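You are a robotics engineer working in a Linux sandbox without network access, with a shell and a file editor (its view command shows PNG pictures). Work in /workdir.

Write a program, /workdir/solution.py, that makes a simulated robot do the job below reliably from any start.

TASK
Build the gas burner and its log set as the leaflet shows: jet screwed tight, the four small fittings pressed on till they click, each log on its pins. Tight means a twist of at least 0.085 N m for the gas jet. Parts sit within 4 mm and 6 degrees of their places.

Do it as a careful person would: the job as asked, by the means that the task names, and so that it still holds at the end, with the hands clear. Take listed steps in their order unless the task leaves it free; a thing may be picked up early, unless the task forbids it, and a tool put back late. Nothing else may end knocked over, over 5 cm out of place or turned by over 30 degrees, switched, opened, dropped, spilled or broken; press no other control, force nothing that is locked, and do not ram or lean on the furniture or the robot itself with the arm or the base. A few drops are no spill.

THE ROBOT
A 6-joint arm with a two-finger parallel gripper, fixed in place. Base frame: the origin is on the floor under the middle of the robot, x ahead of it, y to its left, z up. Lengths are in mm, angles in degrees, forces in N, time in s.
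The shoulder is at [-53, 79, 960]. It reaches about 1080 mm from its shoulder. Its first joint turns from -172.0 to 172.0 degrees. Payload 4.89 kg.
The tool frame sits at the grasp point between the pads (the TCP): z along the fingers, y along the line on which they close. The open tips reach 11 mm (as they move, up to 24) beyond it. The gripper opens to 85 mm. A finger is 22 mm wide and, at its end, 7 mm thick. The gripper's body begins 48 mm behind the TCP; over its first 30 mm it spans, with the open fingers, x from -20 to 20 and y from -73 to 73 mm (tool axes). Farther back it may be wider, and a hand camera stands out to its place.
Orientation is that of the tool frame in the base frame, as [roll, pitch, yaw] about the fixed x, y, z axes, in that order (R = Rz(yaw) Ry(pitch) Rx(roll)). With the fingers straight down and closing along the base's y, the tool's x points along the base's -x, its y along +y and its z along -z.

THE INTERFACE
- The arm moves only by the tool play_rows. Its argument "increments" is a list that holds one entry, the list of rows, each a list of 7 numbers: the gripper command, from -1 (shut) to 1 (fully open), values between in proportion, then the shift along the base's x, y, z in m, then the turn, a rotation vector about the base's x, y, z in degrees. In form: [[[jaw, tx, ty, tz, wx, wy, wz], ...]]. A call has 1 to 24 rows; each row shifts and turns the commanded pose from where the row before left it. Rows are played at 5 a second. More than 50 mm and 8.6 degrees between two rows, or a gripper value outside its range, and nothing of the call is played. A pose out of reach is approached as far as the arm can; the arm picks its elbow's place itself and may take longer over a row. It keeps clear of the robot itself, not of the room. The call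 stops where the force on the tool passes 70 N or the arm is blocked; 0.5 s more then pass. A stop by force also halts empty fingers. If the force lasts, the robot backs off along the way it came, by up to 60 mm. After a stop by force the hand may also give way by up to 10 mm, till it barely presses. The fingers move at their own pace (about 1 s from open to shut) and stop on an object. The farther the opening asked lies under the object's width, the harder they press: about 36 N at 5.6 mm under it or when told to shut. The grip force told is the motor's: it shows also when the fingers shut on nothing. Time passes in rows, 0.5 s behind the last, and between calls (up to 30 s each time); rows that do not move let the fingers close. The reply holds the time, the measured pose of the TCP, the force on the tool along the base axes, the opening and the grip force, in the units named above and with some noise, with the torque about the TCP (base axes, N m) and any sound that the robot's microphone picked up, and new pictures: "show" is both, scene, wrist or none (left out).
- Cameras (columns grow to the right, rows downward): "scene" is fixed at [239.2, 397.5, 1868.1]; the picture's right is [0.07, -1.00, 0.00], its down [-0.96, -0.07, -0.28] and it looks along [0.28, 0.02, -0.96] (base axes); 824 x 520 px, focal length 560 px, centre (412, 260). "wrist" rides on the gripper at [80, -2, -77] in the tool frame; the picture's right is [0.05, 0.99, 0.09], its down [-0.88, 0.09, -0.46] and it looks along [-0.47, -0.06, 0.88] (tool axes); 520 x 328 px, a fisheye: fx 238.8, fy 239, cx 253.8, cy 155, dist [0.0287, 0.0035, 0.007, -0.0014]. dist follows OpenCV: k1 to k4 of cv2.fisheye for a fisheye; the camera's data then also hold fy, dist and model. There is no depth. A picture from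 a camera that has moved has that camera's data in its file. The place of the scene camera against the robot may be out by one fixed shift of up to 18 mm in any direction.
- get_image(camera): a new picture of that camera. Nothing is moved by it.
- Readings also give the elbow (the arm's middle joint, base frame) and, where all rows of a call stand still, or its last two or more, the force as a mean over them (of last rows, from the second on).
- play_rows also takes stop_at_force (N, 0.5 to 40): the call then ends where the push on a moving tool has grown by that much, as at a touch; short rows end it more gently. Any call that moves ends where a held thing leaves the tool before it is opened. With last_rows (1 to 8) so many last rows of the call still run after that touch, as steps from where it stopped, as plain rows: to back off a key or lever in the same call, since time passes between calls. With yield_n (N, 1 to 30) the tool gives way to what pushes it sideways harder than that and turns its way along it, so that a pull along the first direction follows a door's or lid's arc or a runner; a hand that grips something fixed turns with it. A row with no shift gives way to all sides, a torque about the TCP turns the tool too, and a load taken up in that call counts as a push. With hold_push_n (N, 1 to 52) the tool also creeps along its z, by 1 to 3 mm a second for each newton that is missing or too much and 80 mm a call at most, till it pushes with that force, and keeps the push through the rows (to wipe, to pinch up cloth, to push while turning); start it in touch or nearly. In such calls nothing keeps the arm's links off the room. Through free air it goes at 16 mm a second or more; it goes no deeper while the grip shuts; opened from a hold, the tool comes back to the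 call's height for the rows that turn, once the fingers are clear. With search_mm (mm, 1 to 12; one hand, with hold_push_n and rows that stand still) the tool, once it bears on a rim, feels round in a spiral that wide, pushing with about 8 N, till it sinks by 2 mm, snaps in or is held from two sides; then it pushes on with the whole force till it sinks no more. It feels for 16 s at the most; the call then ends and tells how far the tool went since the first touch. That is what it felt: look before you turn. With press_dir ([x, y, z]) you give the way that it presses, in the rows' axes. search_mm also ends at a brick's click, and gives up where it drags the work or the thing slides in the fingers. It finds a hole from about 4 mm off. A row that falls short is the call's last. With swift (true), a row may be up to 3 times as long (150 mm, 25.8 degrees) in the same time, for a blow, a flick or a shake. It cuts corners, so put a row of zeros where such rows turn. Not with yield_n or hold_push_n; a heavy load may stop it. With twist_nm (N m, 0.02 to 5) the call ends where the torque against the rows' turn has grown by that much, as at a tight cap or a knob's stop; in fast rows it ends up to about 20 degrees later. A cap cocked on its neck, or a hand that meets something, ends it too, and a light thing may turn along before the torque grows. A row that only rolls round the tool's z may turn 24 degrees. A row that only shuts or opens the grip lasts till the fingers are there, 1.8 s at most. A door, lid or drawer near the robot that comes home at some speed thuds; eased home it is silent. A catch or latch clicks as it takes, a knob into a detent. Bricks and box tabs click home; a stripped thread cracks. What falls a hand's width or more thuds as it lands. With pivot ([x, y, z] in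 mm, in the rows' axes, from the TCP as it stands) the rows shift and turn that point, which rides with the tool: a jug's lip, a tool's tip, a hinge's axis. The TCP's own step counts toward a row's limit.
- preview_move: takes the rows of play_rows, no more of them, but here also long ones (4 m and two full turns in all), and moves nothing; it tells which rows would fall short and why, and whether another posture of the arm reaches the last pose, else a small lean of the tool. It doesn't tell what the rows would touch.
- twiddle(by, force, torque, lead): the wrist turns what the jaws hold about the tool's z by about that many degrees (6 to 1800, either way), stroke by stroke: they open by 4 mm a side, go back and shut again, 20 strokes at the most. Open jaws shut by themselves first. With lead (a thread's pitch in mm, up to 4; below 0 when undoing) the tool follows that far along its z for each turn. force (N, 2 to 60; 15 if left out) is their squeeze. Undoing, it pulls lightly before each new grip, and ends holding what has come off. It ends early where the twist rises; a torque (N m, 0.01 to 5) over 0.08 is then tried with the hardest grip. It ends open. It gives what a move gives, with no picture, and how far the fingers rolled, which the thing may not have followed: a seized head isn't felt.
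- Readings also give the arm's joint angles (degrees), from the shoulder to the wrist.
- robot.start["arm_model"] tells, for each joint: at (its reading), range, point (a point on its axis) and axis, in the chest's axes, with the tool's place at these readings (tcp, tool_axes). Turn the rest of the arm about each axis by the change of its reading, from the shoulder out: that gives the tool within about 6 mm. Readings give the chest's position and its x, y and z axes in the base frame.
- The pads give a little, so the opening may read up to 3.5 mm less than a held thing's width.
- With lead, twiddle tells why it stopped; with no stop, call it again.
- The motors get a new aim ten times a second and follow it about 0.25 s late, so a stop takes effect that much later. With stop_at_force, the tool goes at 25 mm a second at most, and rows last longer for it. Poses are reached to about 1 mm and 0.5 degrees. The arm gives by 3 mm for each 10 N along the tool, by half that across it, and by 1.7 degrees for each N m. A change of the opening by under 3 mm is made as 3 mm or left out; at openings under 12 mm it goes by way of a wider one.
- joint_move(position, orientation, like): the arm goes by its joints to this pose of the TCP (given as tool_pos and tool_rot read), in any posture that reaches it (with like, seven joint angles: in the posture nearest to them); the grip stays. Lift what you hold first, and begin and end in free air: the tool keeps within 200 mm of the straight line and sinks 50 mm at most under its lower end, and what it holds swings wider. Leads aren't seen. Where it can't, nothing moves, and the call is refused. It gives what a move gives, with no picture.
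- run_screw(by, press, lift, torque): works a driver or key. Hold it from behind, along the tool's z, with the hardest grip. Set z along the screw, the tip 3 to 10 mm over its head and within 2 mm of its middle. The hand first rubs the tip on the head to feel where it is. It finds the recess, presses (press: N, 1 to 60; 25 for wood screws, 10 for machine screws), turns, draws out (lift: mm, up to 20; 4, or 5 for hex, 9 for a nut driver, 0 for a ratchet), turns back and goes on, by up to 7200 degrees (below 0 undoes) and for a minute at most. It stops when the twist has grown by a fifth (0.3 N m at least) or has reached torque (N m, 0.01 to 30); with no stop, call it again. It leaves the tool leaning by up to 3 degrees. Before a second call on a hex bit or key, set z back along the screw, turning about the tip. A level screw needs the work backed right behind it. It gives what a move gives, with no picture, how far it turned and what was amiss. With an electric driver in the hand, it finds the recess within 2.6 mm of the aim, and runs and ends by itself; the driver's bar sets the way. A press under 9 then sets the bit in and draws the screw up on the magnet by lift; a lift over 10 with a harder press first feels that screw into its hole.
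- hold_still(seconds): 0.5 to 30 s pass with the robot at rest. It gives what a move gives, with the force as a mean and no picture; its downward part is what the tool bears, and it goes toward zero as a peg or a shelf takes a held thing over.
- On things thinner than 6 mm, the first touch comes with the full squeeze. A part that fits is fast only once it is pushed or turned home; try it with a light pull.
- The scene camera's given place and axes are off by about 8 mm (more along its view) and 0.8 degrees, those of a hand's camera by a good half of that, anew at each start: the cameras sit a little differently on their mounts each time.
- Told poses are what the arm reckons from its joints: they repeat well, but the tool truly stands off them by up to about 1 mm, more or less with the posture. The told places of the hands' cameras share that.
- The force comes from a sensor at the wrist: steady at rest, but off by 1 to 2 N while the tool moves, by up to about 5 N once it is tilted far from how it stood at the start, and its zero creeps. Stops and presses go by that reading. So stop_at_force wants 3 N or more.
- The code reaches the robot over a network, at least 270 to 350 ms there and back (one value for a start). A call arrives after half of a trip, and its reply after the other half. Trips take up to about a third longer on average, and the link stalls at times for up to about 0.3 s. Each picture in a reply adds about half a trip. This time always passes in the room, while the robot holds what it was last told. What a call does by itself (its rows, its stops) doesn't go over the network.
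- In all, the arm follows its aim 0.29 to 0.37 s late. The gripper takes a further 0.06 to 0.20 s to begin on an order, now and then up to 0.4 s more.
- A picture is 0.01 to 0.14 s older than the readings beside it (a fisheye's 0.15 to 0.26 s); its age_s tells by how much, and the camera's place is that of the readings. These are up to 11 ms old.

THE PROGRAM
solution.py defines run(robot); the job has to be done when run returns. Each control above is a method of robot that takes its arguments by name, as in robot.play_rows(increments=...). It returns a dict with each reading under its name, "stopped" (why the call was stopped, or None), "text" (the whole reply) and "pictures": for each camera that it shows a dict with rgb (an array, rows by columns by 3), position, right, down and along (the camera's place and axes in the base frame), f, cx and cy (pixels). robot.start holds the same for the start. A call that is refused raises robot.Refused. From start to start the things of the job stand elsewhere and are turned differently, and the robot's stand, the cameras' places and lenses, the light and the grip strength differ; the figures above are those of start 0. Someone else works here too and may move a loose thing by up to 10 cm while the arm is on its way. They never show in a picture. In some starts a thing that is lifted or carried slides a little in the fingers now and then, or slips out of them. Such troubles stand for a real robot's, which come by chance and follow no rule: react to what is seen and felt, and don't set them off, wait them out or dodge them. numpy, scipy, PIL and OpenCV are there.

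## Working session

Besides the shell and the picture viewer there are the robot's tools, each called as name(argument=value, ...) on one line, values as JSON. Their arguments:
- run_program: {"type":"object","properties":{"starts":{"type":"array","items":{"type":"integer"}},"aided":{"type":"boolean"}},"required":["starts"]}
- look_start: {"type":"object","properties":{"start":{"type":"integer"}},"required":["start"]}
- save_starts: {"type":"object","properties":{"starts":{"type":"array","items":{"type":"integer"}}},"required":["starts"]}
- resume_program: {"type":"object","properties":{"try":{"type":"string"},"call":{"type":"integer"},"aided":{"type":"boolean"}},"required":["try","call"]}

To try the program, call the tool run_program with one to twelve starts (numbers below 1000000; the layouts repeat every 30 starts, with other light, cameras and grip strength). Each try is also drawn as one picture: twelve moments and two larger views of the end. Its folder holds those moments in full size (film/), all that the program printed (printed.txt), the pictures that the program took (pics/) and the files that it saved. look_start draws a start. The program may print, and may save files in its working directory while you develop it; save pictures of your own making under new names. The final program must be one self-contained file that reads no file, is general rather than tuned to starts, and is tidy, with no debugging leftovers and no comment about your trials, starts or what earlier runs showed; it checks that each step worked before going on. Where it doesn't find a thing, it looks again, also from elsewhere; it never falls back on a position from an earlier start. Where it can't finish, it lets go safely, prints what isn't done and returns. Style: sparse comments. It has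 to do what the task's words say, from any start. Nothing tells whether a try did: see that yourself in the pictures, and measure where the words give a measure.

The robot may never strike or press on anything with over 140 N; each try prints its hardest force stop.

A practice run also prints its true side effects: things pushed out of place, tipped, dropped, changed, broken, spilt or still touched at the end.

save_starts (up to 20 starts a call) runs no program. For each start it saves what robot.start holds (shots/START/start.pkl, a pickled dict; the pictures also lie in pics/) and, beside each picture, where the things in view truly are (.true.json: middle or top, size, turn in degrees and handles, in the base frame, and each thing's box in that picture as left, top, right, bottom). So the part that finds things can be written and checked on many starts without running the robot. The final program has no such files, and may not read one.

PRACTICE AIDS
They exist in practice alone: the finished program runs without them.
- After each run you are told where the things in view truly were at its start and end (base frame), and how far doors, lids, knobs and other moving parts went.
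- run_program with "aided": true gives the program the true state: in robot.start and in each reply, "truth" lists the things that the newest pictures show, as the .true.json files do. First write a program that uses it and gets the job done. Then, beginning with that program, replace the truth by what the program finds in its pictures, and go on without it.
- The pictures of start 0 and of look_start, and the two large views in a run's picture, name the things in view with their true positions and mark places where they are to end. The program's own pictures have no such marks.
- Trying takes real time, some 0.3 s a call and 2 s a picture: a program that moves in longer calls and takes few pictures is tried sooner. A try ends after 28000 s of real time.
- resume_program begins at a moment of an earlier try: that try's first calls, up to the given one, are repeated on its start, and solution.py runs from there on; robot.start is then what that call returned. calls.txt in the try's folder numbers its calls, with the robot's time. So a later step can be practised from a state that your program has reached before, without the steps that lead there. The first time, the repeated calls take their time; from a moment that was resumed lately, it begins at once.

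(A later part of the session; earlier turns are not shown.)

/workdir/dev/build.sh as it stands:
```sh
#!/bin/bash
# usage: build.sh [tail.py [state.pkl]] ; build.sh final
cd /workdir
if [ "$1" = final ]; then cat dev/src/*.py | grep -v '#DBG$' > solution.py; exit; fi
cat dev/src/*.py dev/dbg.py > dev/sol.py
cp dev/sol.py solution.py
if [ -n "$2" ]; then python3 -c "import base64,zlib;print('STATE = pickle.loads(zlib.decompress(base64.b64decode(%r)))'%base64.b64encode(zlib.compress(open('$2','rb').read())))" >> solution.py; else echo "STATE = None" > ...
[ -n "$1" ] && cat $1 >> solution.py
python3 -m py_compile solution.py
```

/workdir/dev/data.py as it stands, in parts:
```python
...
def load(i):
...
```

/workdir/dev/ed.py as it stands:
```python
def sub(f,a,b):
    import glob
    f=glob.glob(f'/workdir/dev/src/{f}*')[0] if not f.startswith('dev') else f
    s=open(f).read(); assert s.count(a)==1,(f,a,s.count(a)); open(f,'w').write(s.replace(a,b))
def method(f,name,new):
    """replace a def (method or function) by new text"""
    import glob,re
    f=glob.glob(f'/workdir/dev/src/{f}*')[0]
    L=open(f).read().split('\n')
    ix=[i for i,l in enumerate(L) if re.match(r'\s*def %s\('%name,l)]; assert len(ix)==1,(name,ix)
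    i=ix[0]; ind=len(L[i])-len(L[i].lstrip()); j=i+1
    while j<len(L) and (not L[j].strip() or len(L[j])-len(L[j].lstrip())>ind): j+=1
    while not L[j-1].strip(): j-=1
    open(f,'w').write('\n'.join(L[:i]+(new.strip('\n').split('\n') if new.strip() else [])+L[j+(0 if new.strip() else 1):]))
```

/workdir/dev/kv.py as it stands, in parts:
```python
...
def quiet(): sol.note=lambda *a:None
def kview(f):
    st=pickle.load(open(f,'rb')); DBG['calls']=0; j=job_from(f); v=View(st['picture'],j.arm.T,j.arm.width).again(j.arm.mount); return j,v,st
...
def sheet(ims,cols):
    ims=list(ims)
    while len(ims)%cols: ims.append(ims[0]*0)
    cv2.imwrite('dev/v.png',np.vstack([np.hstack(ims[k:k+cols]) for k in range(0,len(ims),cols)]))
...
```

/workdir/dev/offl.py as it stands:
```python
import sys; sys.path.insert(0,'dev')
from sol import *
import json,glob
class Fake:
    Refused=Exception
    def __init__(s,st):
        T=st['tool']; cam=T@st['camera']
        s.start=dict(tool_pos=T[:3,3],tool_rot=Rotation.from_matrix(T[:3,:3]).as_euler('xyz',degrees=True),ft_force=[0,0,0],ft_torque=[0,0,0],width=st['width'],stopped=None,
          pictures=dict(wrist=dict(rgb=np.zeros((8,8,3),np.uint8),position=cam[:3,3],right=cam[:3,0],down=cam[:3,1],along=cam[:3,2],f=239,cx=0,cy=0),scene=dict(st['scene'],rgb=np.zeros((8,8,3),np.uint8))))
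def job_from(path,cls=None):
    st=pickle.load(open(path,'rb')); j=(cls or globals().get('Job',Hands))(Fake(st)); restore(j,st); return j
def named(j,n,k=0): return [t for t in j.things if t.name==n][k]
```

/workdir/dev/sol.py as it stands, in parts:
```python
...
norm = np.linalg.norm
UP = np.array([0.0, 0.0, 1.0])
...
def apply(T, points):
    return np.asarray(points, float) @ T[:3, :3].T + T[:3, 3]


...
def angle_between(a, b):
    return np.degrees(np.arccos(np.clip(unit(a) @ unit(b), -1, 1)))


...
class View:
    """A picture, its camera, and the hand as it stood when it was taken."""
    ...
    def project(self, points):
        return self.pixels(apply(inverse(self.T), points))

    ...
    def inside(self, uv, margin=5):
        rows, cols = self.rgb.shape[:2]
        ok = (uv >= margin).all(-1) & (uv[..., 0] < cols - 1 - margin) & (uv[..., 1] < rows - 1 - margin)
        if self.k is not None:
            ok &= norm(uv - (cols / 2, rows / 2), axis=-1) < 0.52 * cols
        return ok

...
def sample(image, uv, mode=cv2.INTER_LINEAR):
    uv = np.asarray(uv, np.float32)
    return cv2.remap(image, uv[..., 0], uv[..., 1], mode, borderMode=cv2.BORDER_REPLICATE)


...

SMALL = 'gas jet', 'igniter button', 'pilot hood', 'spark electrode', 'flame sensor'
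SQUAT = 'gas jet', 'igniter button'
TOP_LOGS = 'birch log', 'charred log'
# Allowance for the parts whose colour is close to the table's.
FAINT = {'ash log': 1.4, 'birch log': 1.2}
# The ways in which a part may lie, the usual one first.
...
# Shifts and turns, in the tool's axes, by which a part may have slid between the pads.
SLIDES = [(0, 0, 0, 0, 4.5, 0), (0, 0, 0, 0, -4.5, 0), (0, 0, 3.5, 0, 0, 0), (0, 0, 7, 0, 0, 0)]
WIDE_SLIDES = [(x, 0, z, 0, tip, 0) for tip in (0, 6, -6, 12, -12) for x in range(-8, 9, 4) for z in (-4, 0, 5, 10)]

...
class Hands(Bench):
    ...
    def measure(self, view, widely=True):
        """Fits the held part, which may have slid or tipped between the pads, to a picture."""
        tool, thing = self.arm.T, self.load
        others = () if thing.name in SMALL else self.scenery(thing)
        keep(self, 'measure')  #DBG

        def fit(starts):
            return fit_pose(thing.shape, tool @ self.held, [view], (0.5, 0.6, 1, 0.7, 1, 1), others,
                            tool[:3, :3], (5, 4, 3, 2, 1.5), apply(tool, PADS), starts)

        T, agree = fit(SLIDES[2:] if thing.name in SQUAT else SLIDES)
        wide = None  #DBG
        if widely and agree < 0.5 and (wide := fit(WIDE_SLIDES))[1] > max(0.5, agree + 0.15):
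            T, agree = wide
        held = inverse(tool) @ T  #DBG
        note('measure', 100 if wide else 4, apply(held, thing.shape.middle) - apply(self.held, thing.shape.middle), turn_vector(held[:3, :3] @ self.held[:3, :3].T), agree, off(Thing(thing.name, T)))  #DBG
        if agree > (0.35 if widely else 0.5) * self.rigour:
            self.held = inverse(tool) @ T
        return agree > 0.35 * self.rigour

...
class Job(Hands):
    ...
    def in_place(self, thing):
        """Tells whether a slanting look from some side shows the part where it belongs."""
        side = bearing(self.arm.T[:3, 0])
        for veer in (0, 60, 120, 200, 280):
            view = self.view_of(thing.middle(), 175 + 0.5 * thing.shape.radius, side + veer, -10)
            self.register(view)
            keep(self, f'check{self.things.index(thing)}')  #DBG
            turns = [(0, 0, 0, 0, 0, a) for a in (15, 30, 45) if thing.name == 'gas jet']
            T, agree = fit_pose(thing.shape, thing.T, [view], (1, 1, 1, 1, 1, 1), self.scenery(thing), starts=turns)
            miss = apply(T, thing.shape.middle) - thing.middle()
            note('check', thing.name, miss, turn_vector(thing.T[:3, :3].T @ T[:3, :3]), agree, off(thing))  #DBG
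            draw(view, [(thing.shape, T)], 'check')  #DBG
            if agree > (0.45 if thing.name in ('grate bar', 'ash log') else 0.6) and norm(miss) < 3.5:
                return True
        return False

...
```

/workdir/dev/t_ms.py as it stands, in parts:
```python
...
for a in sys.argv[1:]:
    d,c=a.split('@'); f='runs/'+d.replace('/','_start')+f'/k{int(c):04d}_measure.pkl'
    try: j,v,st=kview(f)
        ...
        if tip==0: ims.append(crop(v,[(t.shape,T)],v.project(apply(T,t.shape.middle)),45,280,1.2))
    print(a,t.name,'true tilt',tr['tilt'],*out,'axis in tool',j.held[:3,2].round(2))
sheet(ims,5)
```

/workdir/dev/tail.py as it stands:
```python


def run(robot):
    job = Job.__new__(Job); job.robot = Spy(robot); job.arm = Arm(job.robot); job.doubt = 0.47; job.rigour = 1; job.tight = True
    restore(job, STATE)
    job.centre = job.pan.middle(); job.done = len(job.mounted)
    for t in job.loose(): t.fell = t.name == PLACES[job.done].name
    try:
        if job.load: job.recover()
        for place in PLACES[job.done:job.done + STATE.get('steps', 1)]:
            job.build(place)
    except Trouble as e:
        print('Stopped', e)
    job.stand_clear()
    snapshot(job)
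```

View /workdir/dev/v.png

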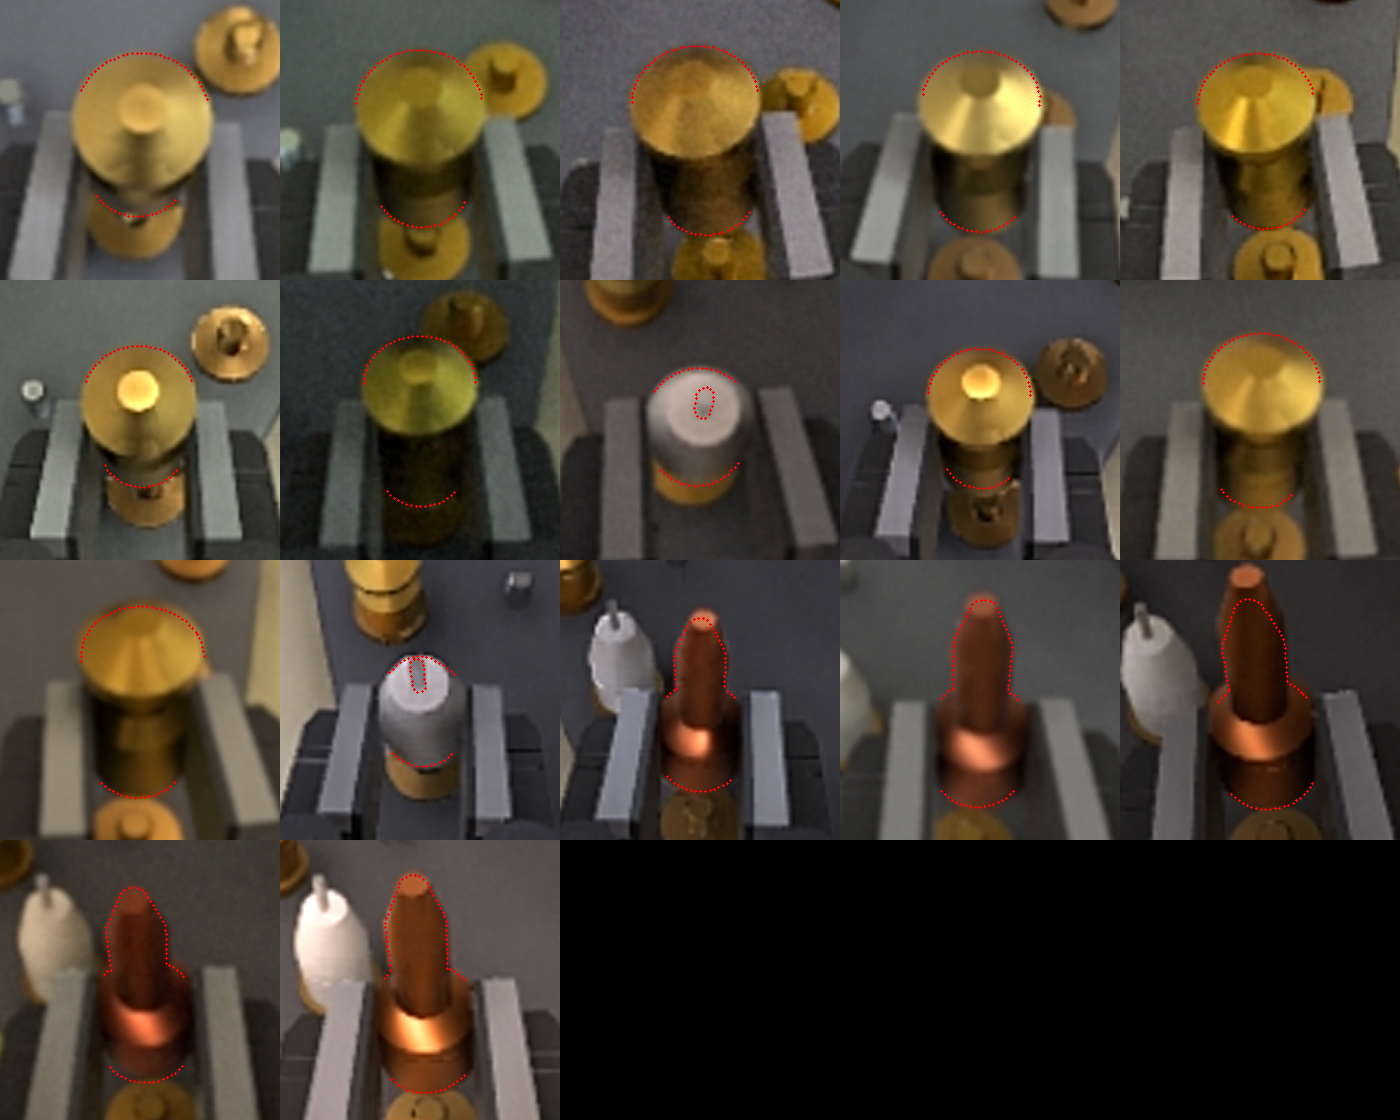

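```bash
cd /workdir && PYTHONPATH=dev python3 - <<'P'
from ed import *
sub('08','''SLIDES = [(0, 0, 0, 0, 4.5, 0), (0, 0, 0, 0, -4.5, 0), (0, 0, 3.5, 0, 0, 0), (0, 0, 7, 0, 0, 0)]
''','''SLIDES = [(0, 0, 3.5, 0, 0, 0), (0, 0, 7, 0, 0, 0)]
TIPS = [(0, 0, 0, 0, 4.5, 0), (0, 0, 0, 0, -4.5, 0)]
''')
sub('08','''        T, agree = fit(SLIDES[2:] if thing.name in SQUAT else SLIDES)
''','''        T, agree = fit(SLIDES if thing.name in SMALL else TIPS + SLIDES)
        if thing.name in SLENDER and agree < 0.75 and (tipped := fit(TIPS))[1] > agree + 0.09:
            T, agree = tipped
''')
sub('04',"""SMALL = 'gas jet', 'igniter button', 'pilot hood', 'spark electrode', 'flame sensor'
SQUAT = 'gas jet', 'igniter button'
""","""SQUAT = 'gas jet', 'igniter button'
SLENDER = 'pilot hood', 'spark electrode', 'flame sensor'
SMALL = SQUAT + SLENDER
""")
P
dev/build.sh; cat > dev/t_ms2.py <<'P'
from kv import *
quiet(); sol.keep=lambda *a:None
for a in sys.argv[1:]:
    d,c=a.split('@'); f='runs/'+d.replace('/','_start')+f'/k{int(c):04d}_measure.pkl'
    j,v,st=kview(f)
    tool,t=j.arm.T,j.load; tr=min(st['truth'][t.name],key=lambda x:norm(apply(tool@j.held,t.shape.middle)-x['centre']))
    h=j.held; ok=j.measure(v)
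    print(a,t.name,'true tilt',tr['tilt'],ok,round(angle_between((tool@j.held)[:3,2],UP),1),(apply(j.held,t.shape.middle)-apply(h,t.shape.middle)).round(1),(apply(tool@j.held,t.shape.middle)-tr['centre']).round(1))
P
python3 dev/t_ms2.py 049/187@123 055/219@131 055/224@131 065/417@132 065/426@174 070/443@124 070/446@161 048/175@163 048/158@184 048/161@150 048/177@328 048/158@272 048/158@334 055/212@266 055/216@235 063/325@287 049/184@283
```

```text
049/187@123 pilot hood true tilt 0 True 1.2 [0.3 0.1 0.2] [-1.   0.6  0.1]
055/219@131 pilot hood true tilt 2 True 4.3 [-0.4  0.3  0.3] [-0.3 -0.2 -0.2]
055/224@131 pilot hood true tilt 1 True 0.9 [ 0.2  0.2 -0.3] [ 0.5 -0.5 -0.2]
065/417@132 pilot hood true tilt 1 True 0.5 [0.5 0.1 0.4] [1.1 0.1 0.6]
065/426@174 pilot hood true tilt 2 True 1.5 [0.4 0.2 0.2] [-0.   1.1  0.9]
070/443@124 pilot hood true tilt 0 True 0.6 [-0.1  0.2 -0.7] [-0.4  0.1  0.6]
070/446@161 pilot hood true tilt 1 True 0.2 [-0.   0.  -0.2] [-0.4  0.3  0.8]
048/175@163 spark electrode true tilt 1 True 0.2 [-0.1 -0.2  0.1] [ 0.4 -0.6  1.7]
048/158@184 pilot hood true tilt 4 True 5.2 [0.4 0.4 1.7] [ 0.7  0.3 -0.3]
048/161@150 pilot hood true tilt 4 True 5.1 [0.2 0.4 1.4] [-0.3 -0.4  0.8]
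048/177@328 pilot hood true tilt 4 True 4.6 [0.3 0.3 1.3] [-0.1 -0.8 -0.6]
048/158@272 spark electrode true tilt 3 True 3.8 [ 0.1 -0.   1.4] [-0.5  0.6 -0.7]
048/158@334 flame sensor true tilt 5 True 4.4 [-0.2  0.4  0.6] [0.1 0.  1.9]
055/212@266 flame sensor true tilt 4 True 4.3 [-0.2 -0.2  1.1] [-0.1 -0.3  0. ]
055/216@235 flame sensor true tilt 7 True 0.2 [ 0.4 -0.2  0.9] [-0.1 -1.9 -2.3]
063/325@287 flame sensor true tilt 3 True 3.8 [ 0.5 -0.1 -0.1] [ 0.  -0.5  0.8]
049/184@283 flame sensor true tilt 4 True 1.9 [ 0.4 -0.2 -0. ] [ 0.2 -0.3  1.1]
```

```bash
cd /workdir && grep 'check' runs/070_start446/notes.txt | cut -c1-150; python3 - <<'P'
import cv2,glob,numpy as np
fs=sorted(glob.glob('runs/070_start446/d*_check.jpg'))[6:8]
cv2.imwrite('dev/v.png',np.vstack([cv2.imread(f) for f in fs]))
P
```

```text
[87 287s cpu36] check gas jet [-0.32  0.05 -0.25] [0.03 0.01 0.04] 0.85 off [ 0.1 -0.3  0.3] yaw -32.0 tilt 0
[119 357s cpu41] check burner bar [ 0.04 -0.45  0.41] [ 0.06 -0.32  0.33] 0.80 off [0.6 0.5 0.9] yaw -32.0 tilt 0
[235 570s cpu51] check pilot hood [-0.26  0.21  0.24] [-0.04 -0.07 -0.01] 0.80 off [-0.5 -0.5  0.2] yaw -90.0 tilt 0
[279 658s cpu55] check spark electrode [-0.11  0.05  0.21] [ 0.27 -0.32  0.02] 0.94 off [-0.  -0.   0.7] yaw -56.0 tilt 0
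[344 789s cpu59] check flame sensor [-0.08 -0.08 -0.06] [ 0.33  0.25 -0.  ] 0.81 off [0.2 0.3 0.8] yaw -45.0 tilt 0
[379 854s cpu61] check igniter button [-0.17 -0.38 -0.  ] [-0.02  0.05 -0.03] 1.00 off [-0.1 -0.5  0.8] yaw -11.0 tilt 0
[401 897s cpu63] check grate bar [0.36 0.33 0.56] [-0.02  0.35  0.27] 0.47 off [-0.3 -0.4 -0.2] yaw 148.0 tilt 0
[427 945s cpu65] check grate bar [0.1  0.21 0.18] [-0.11  0.33  0.06] 0.48 off [-0.7  0.1  0.4] yaw -32.0 tilt 0
[450 996s cpu67] check ash log [-0.59 -0.08  0.5 ] [ 0.05 -0.13 -0.11] 0.63 off [ 0.7 -0.5 -0.9] yaw 148.0 tilt 0
[480 1056s cpu69] check oak log [-0.32 -0.13  0.38] [ 0.08  0.   -0.14] 0.76 off [ 0.4  0.5 -0.5] yaw 148.0 tilt 0
[503 1102s cpu71] check birch log [-0.38  0.17  0.11] [-0.08  0.03  0.13] 0.97 off [ 1.2 -0.3 -0.4] yaw -97.0 tilt 0
[528 1152s cpu73] check birch log [-0.05 -0.6  -0.32] [ 0.02  0.1  -0.07] 0.97 off [0.3 0.7 0.1] yaw -147.0 tilt 0
[567 1235s cpu76] check charred log [-0.14  0.61  0.35] [-0.05  0.12 -0.2 ] 0.92 off [ 0.3 -0.7 -0.4] yaw -122.0 tilt 0
```

View /workdir/dev/v.png

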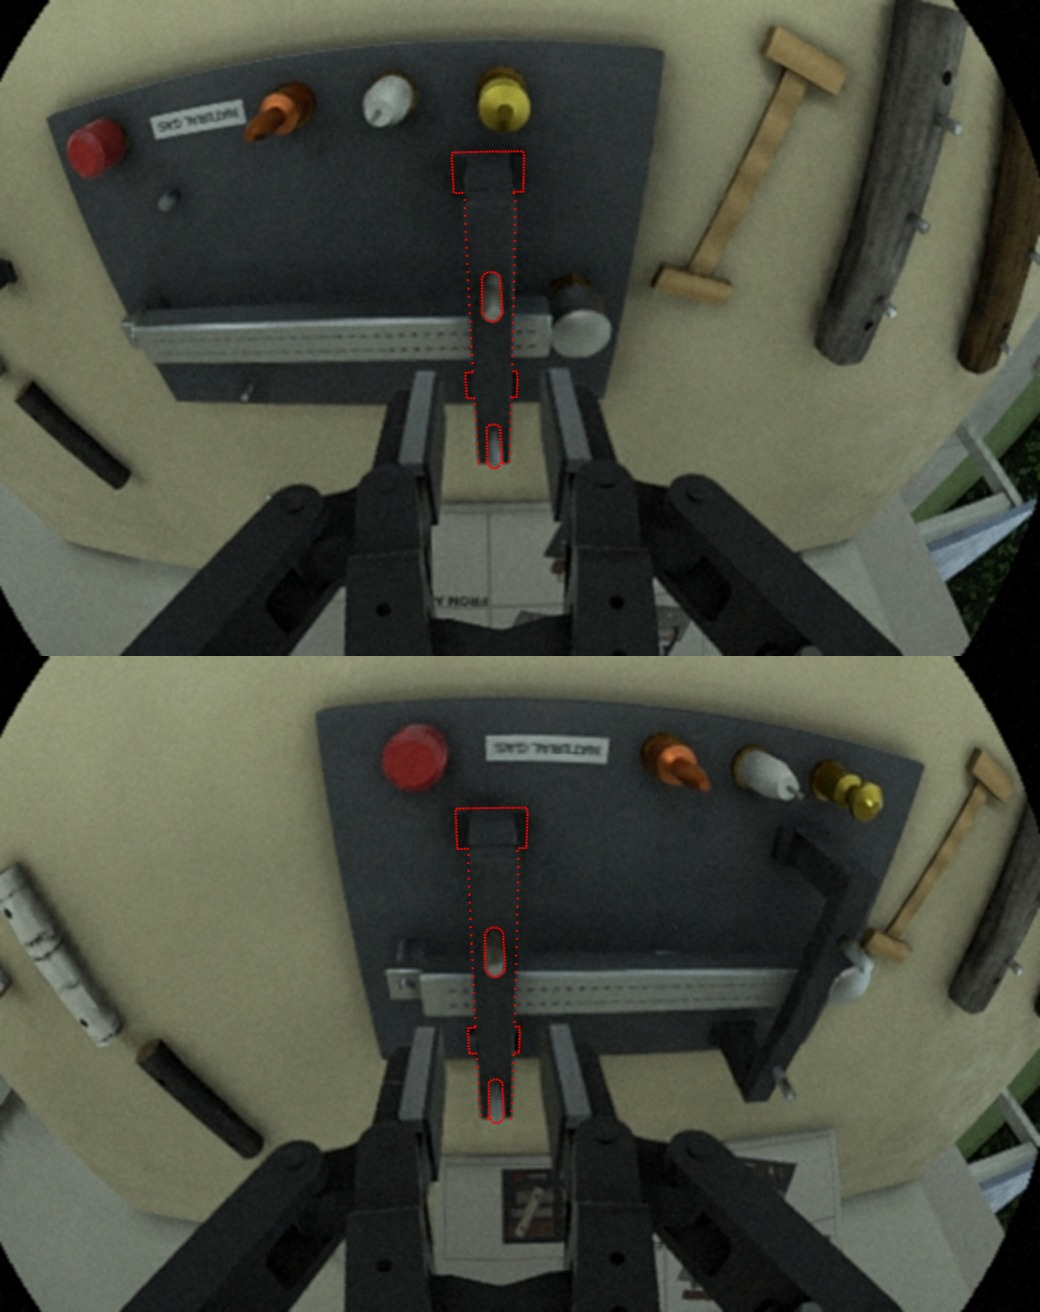

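```bash
cd /workdir && PYTHONPATH=dev python3 - <<'P'
from ed import *
sub('09',"if agree > (0.45 if thing.name in ('grate bar', 'ash log') else 0.6) and norm(miss) < 3.5:","if agree > self.rigour * (0.45 if thing.name in ('grate bar', 'ash log') else 0.6) and norm(miss) < 3.5:")
P
dev/build.sh; cat > dev/t_leaf.py <<'P'
from kv import *
quiet(); ims=[]
for d in sorted(glob.glob('runs/070_start*'))+sorted(glob.glob('runs/065_start*')):
    j=job_from(sorted(glob.glob(d+'/s0*.pkl'))[0]); L=named(j,'leaflet')
    u,w=np.meshgrid(np.linspace(-210,210,420),np.linspace(1,0,297))
    P=apply(L.T,np.dstack([u,135*w,265*w])); best=(0,None)
    for f in glob.glob(d+'/pics/*_wrist.json'):
        p=json.load(open(f)); p['rgb']=np.zeros((328,520,3),np.uint8); v=View(dict(p,rgb=p['rgb'][:4,:4])); v.rgb=p['rgb']
        uv=v.project(P[::12,::12]); ok=v.inside(uv)&((uv[...,1]<170)|(abs(uv[...,0]-254)>130))
        a=abs(np.cross(uv[1:,:-1]-uv[:-1,:-1],uv[:-1,1:]-uv[:-1,:-1])); s=(np.sqrt(a)*ok[1:,1:]).sum()*ok.mean()**2
        if s>best[0]: best=s,f,v
    ims.append(np.clip(sample(cv2.imread(best[1][:-4]+'png'),best[2].project(P))*1.3,0,255).astype(np.uint8)); ims[-1]=(best[0],ims[-1])
ims.sort(key=lambda x:-x[0])
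sheet([i for _,i in ims[:12]],3)
P
python3 dev/t_leaf.py 2>&1 | grep -v -i deprec | tail -3
```

```text
  a=abs(np.cross(uv[1:,:-1]-uv[:-1,:-1],uv[:-1,1:]-uv[:-1,:-1])); s=(np.sqrt(a)*ok[1:,1:]).sum()*ok.mean()**2
```

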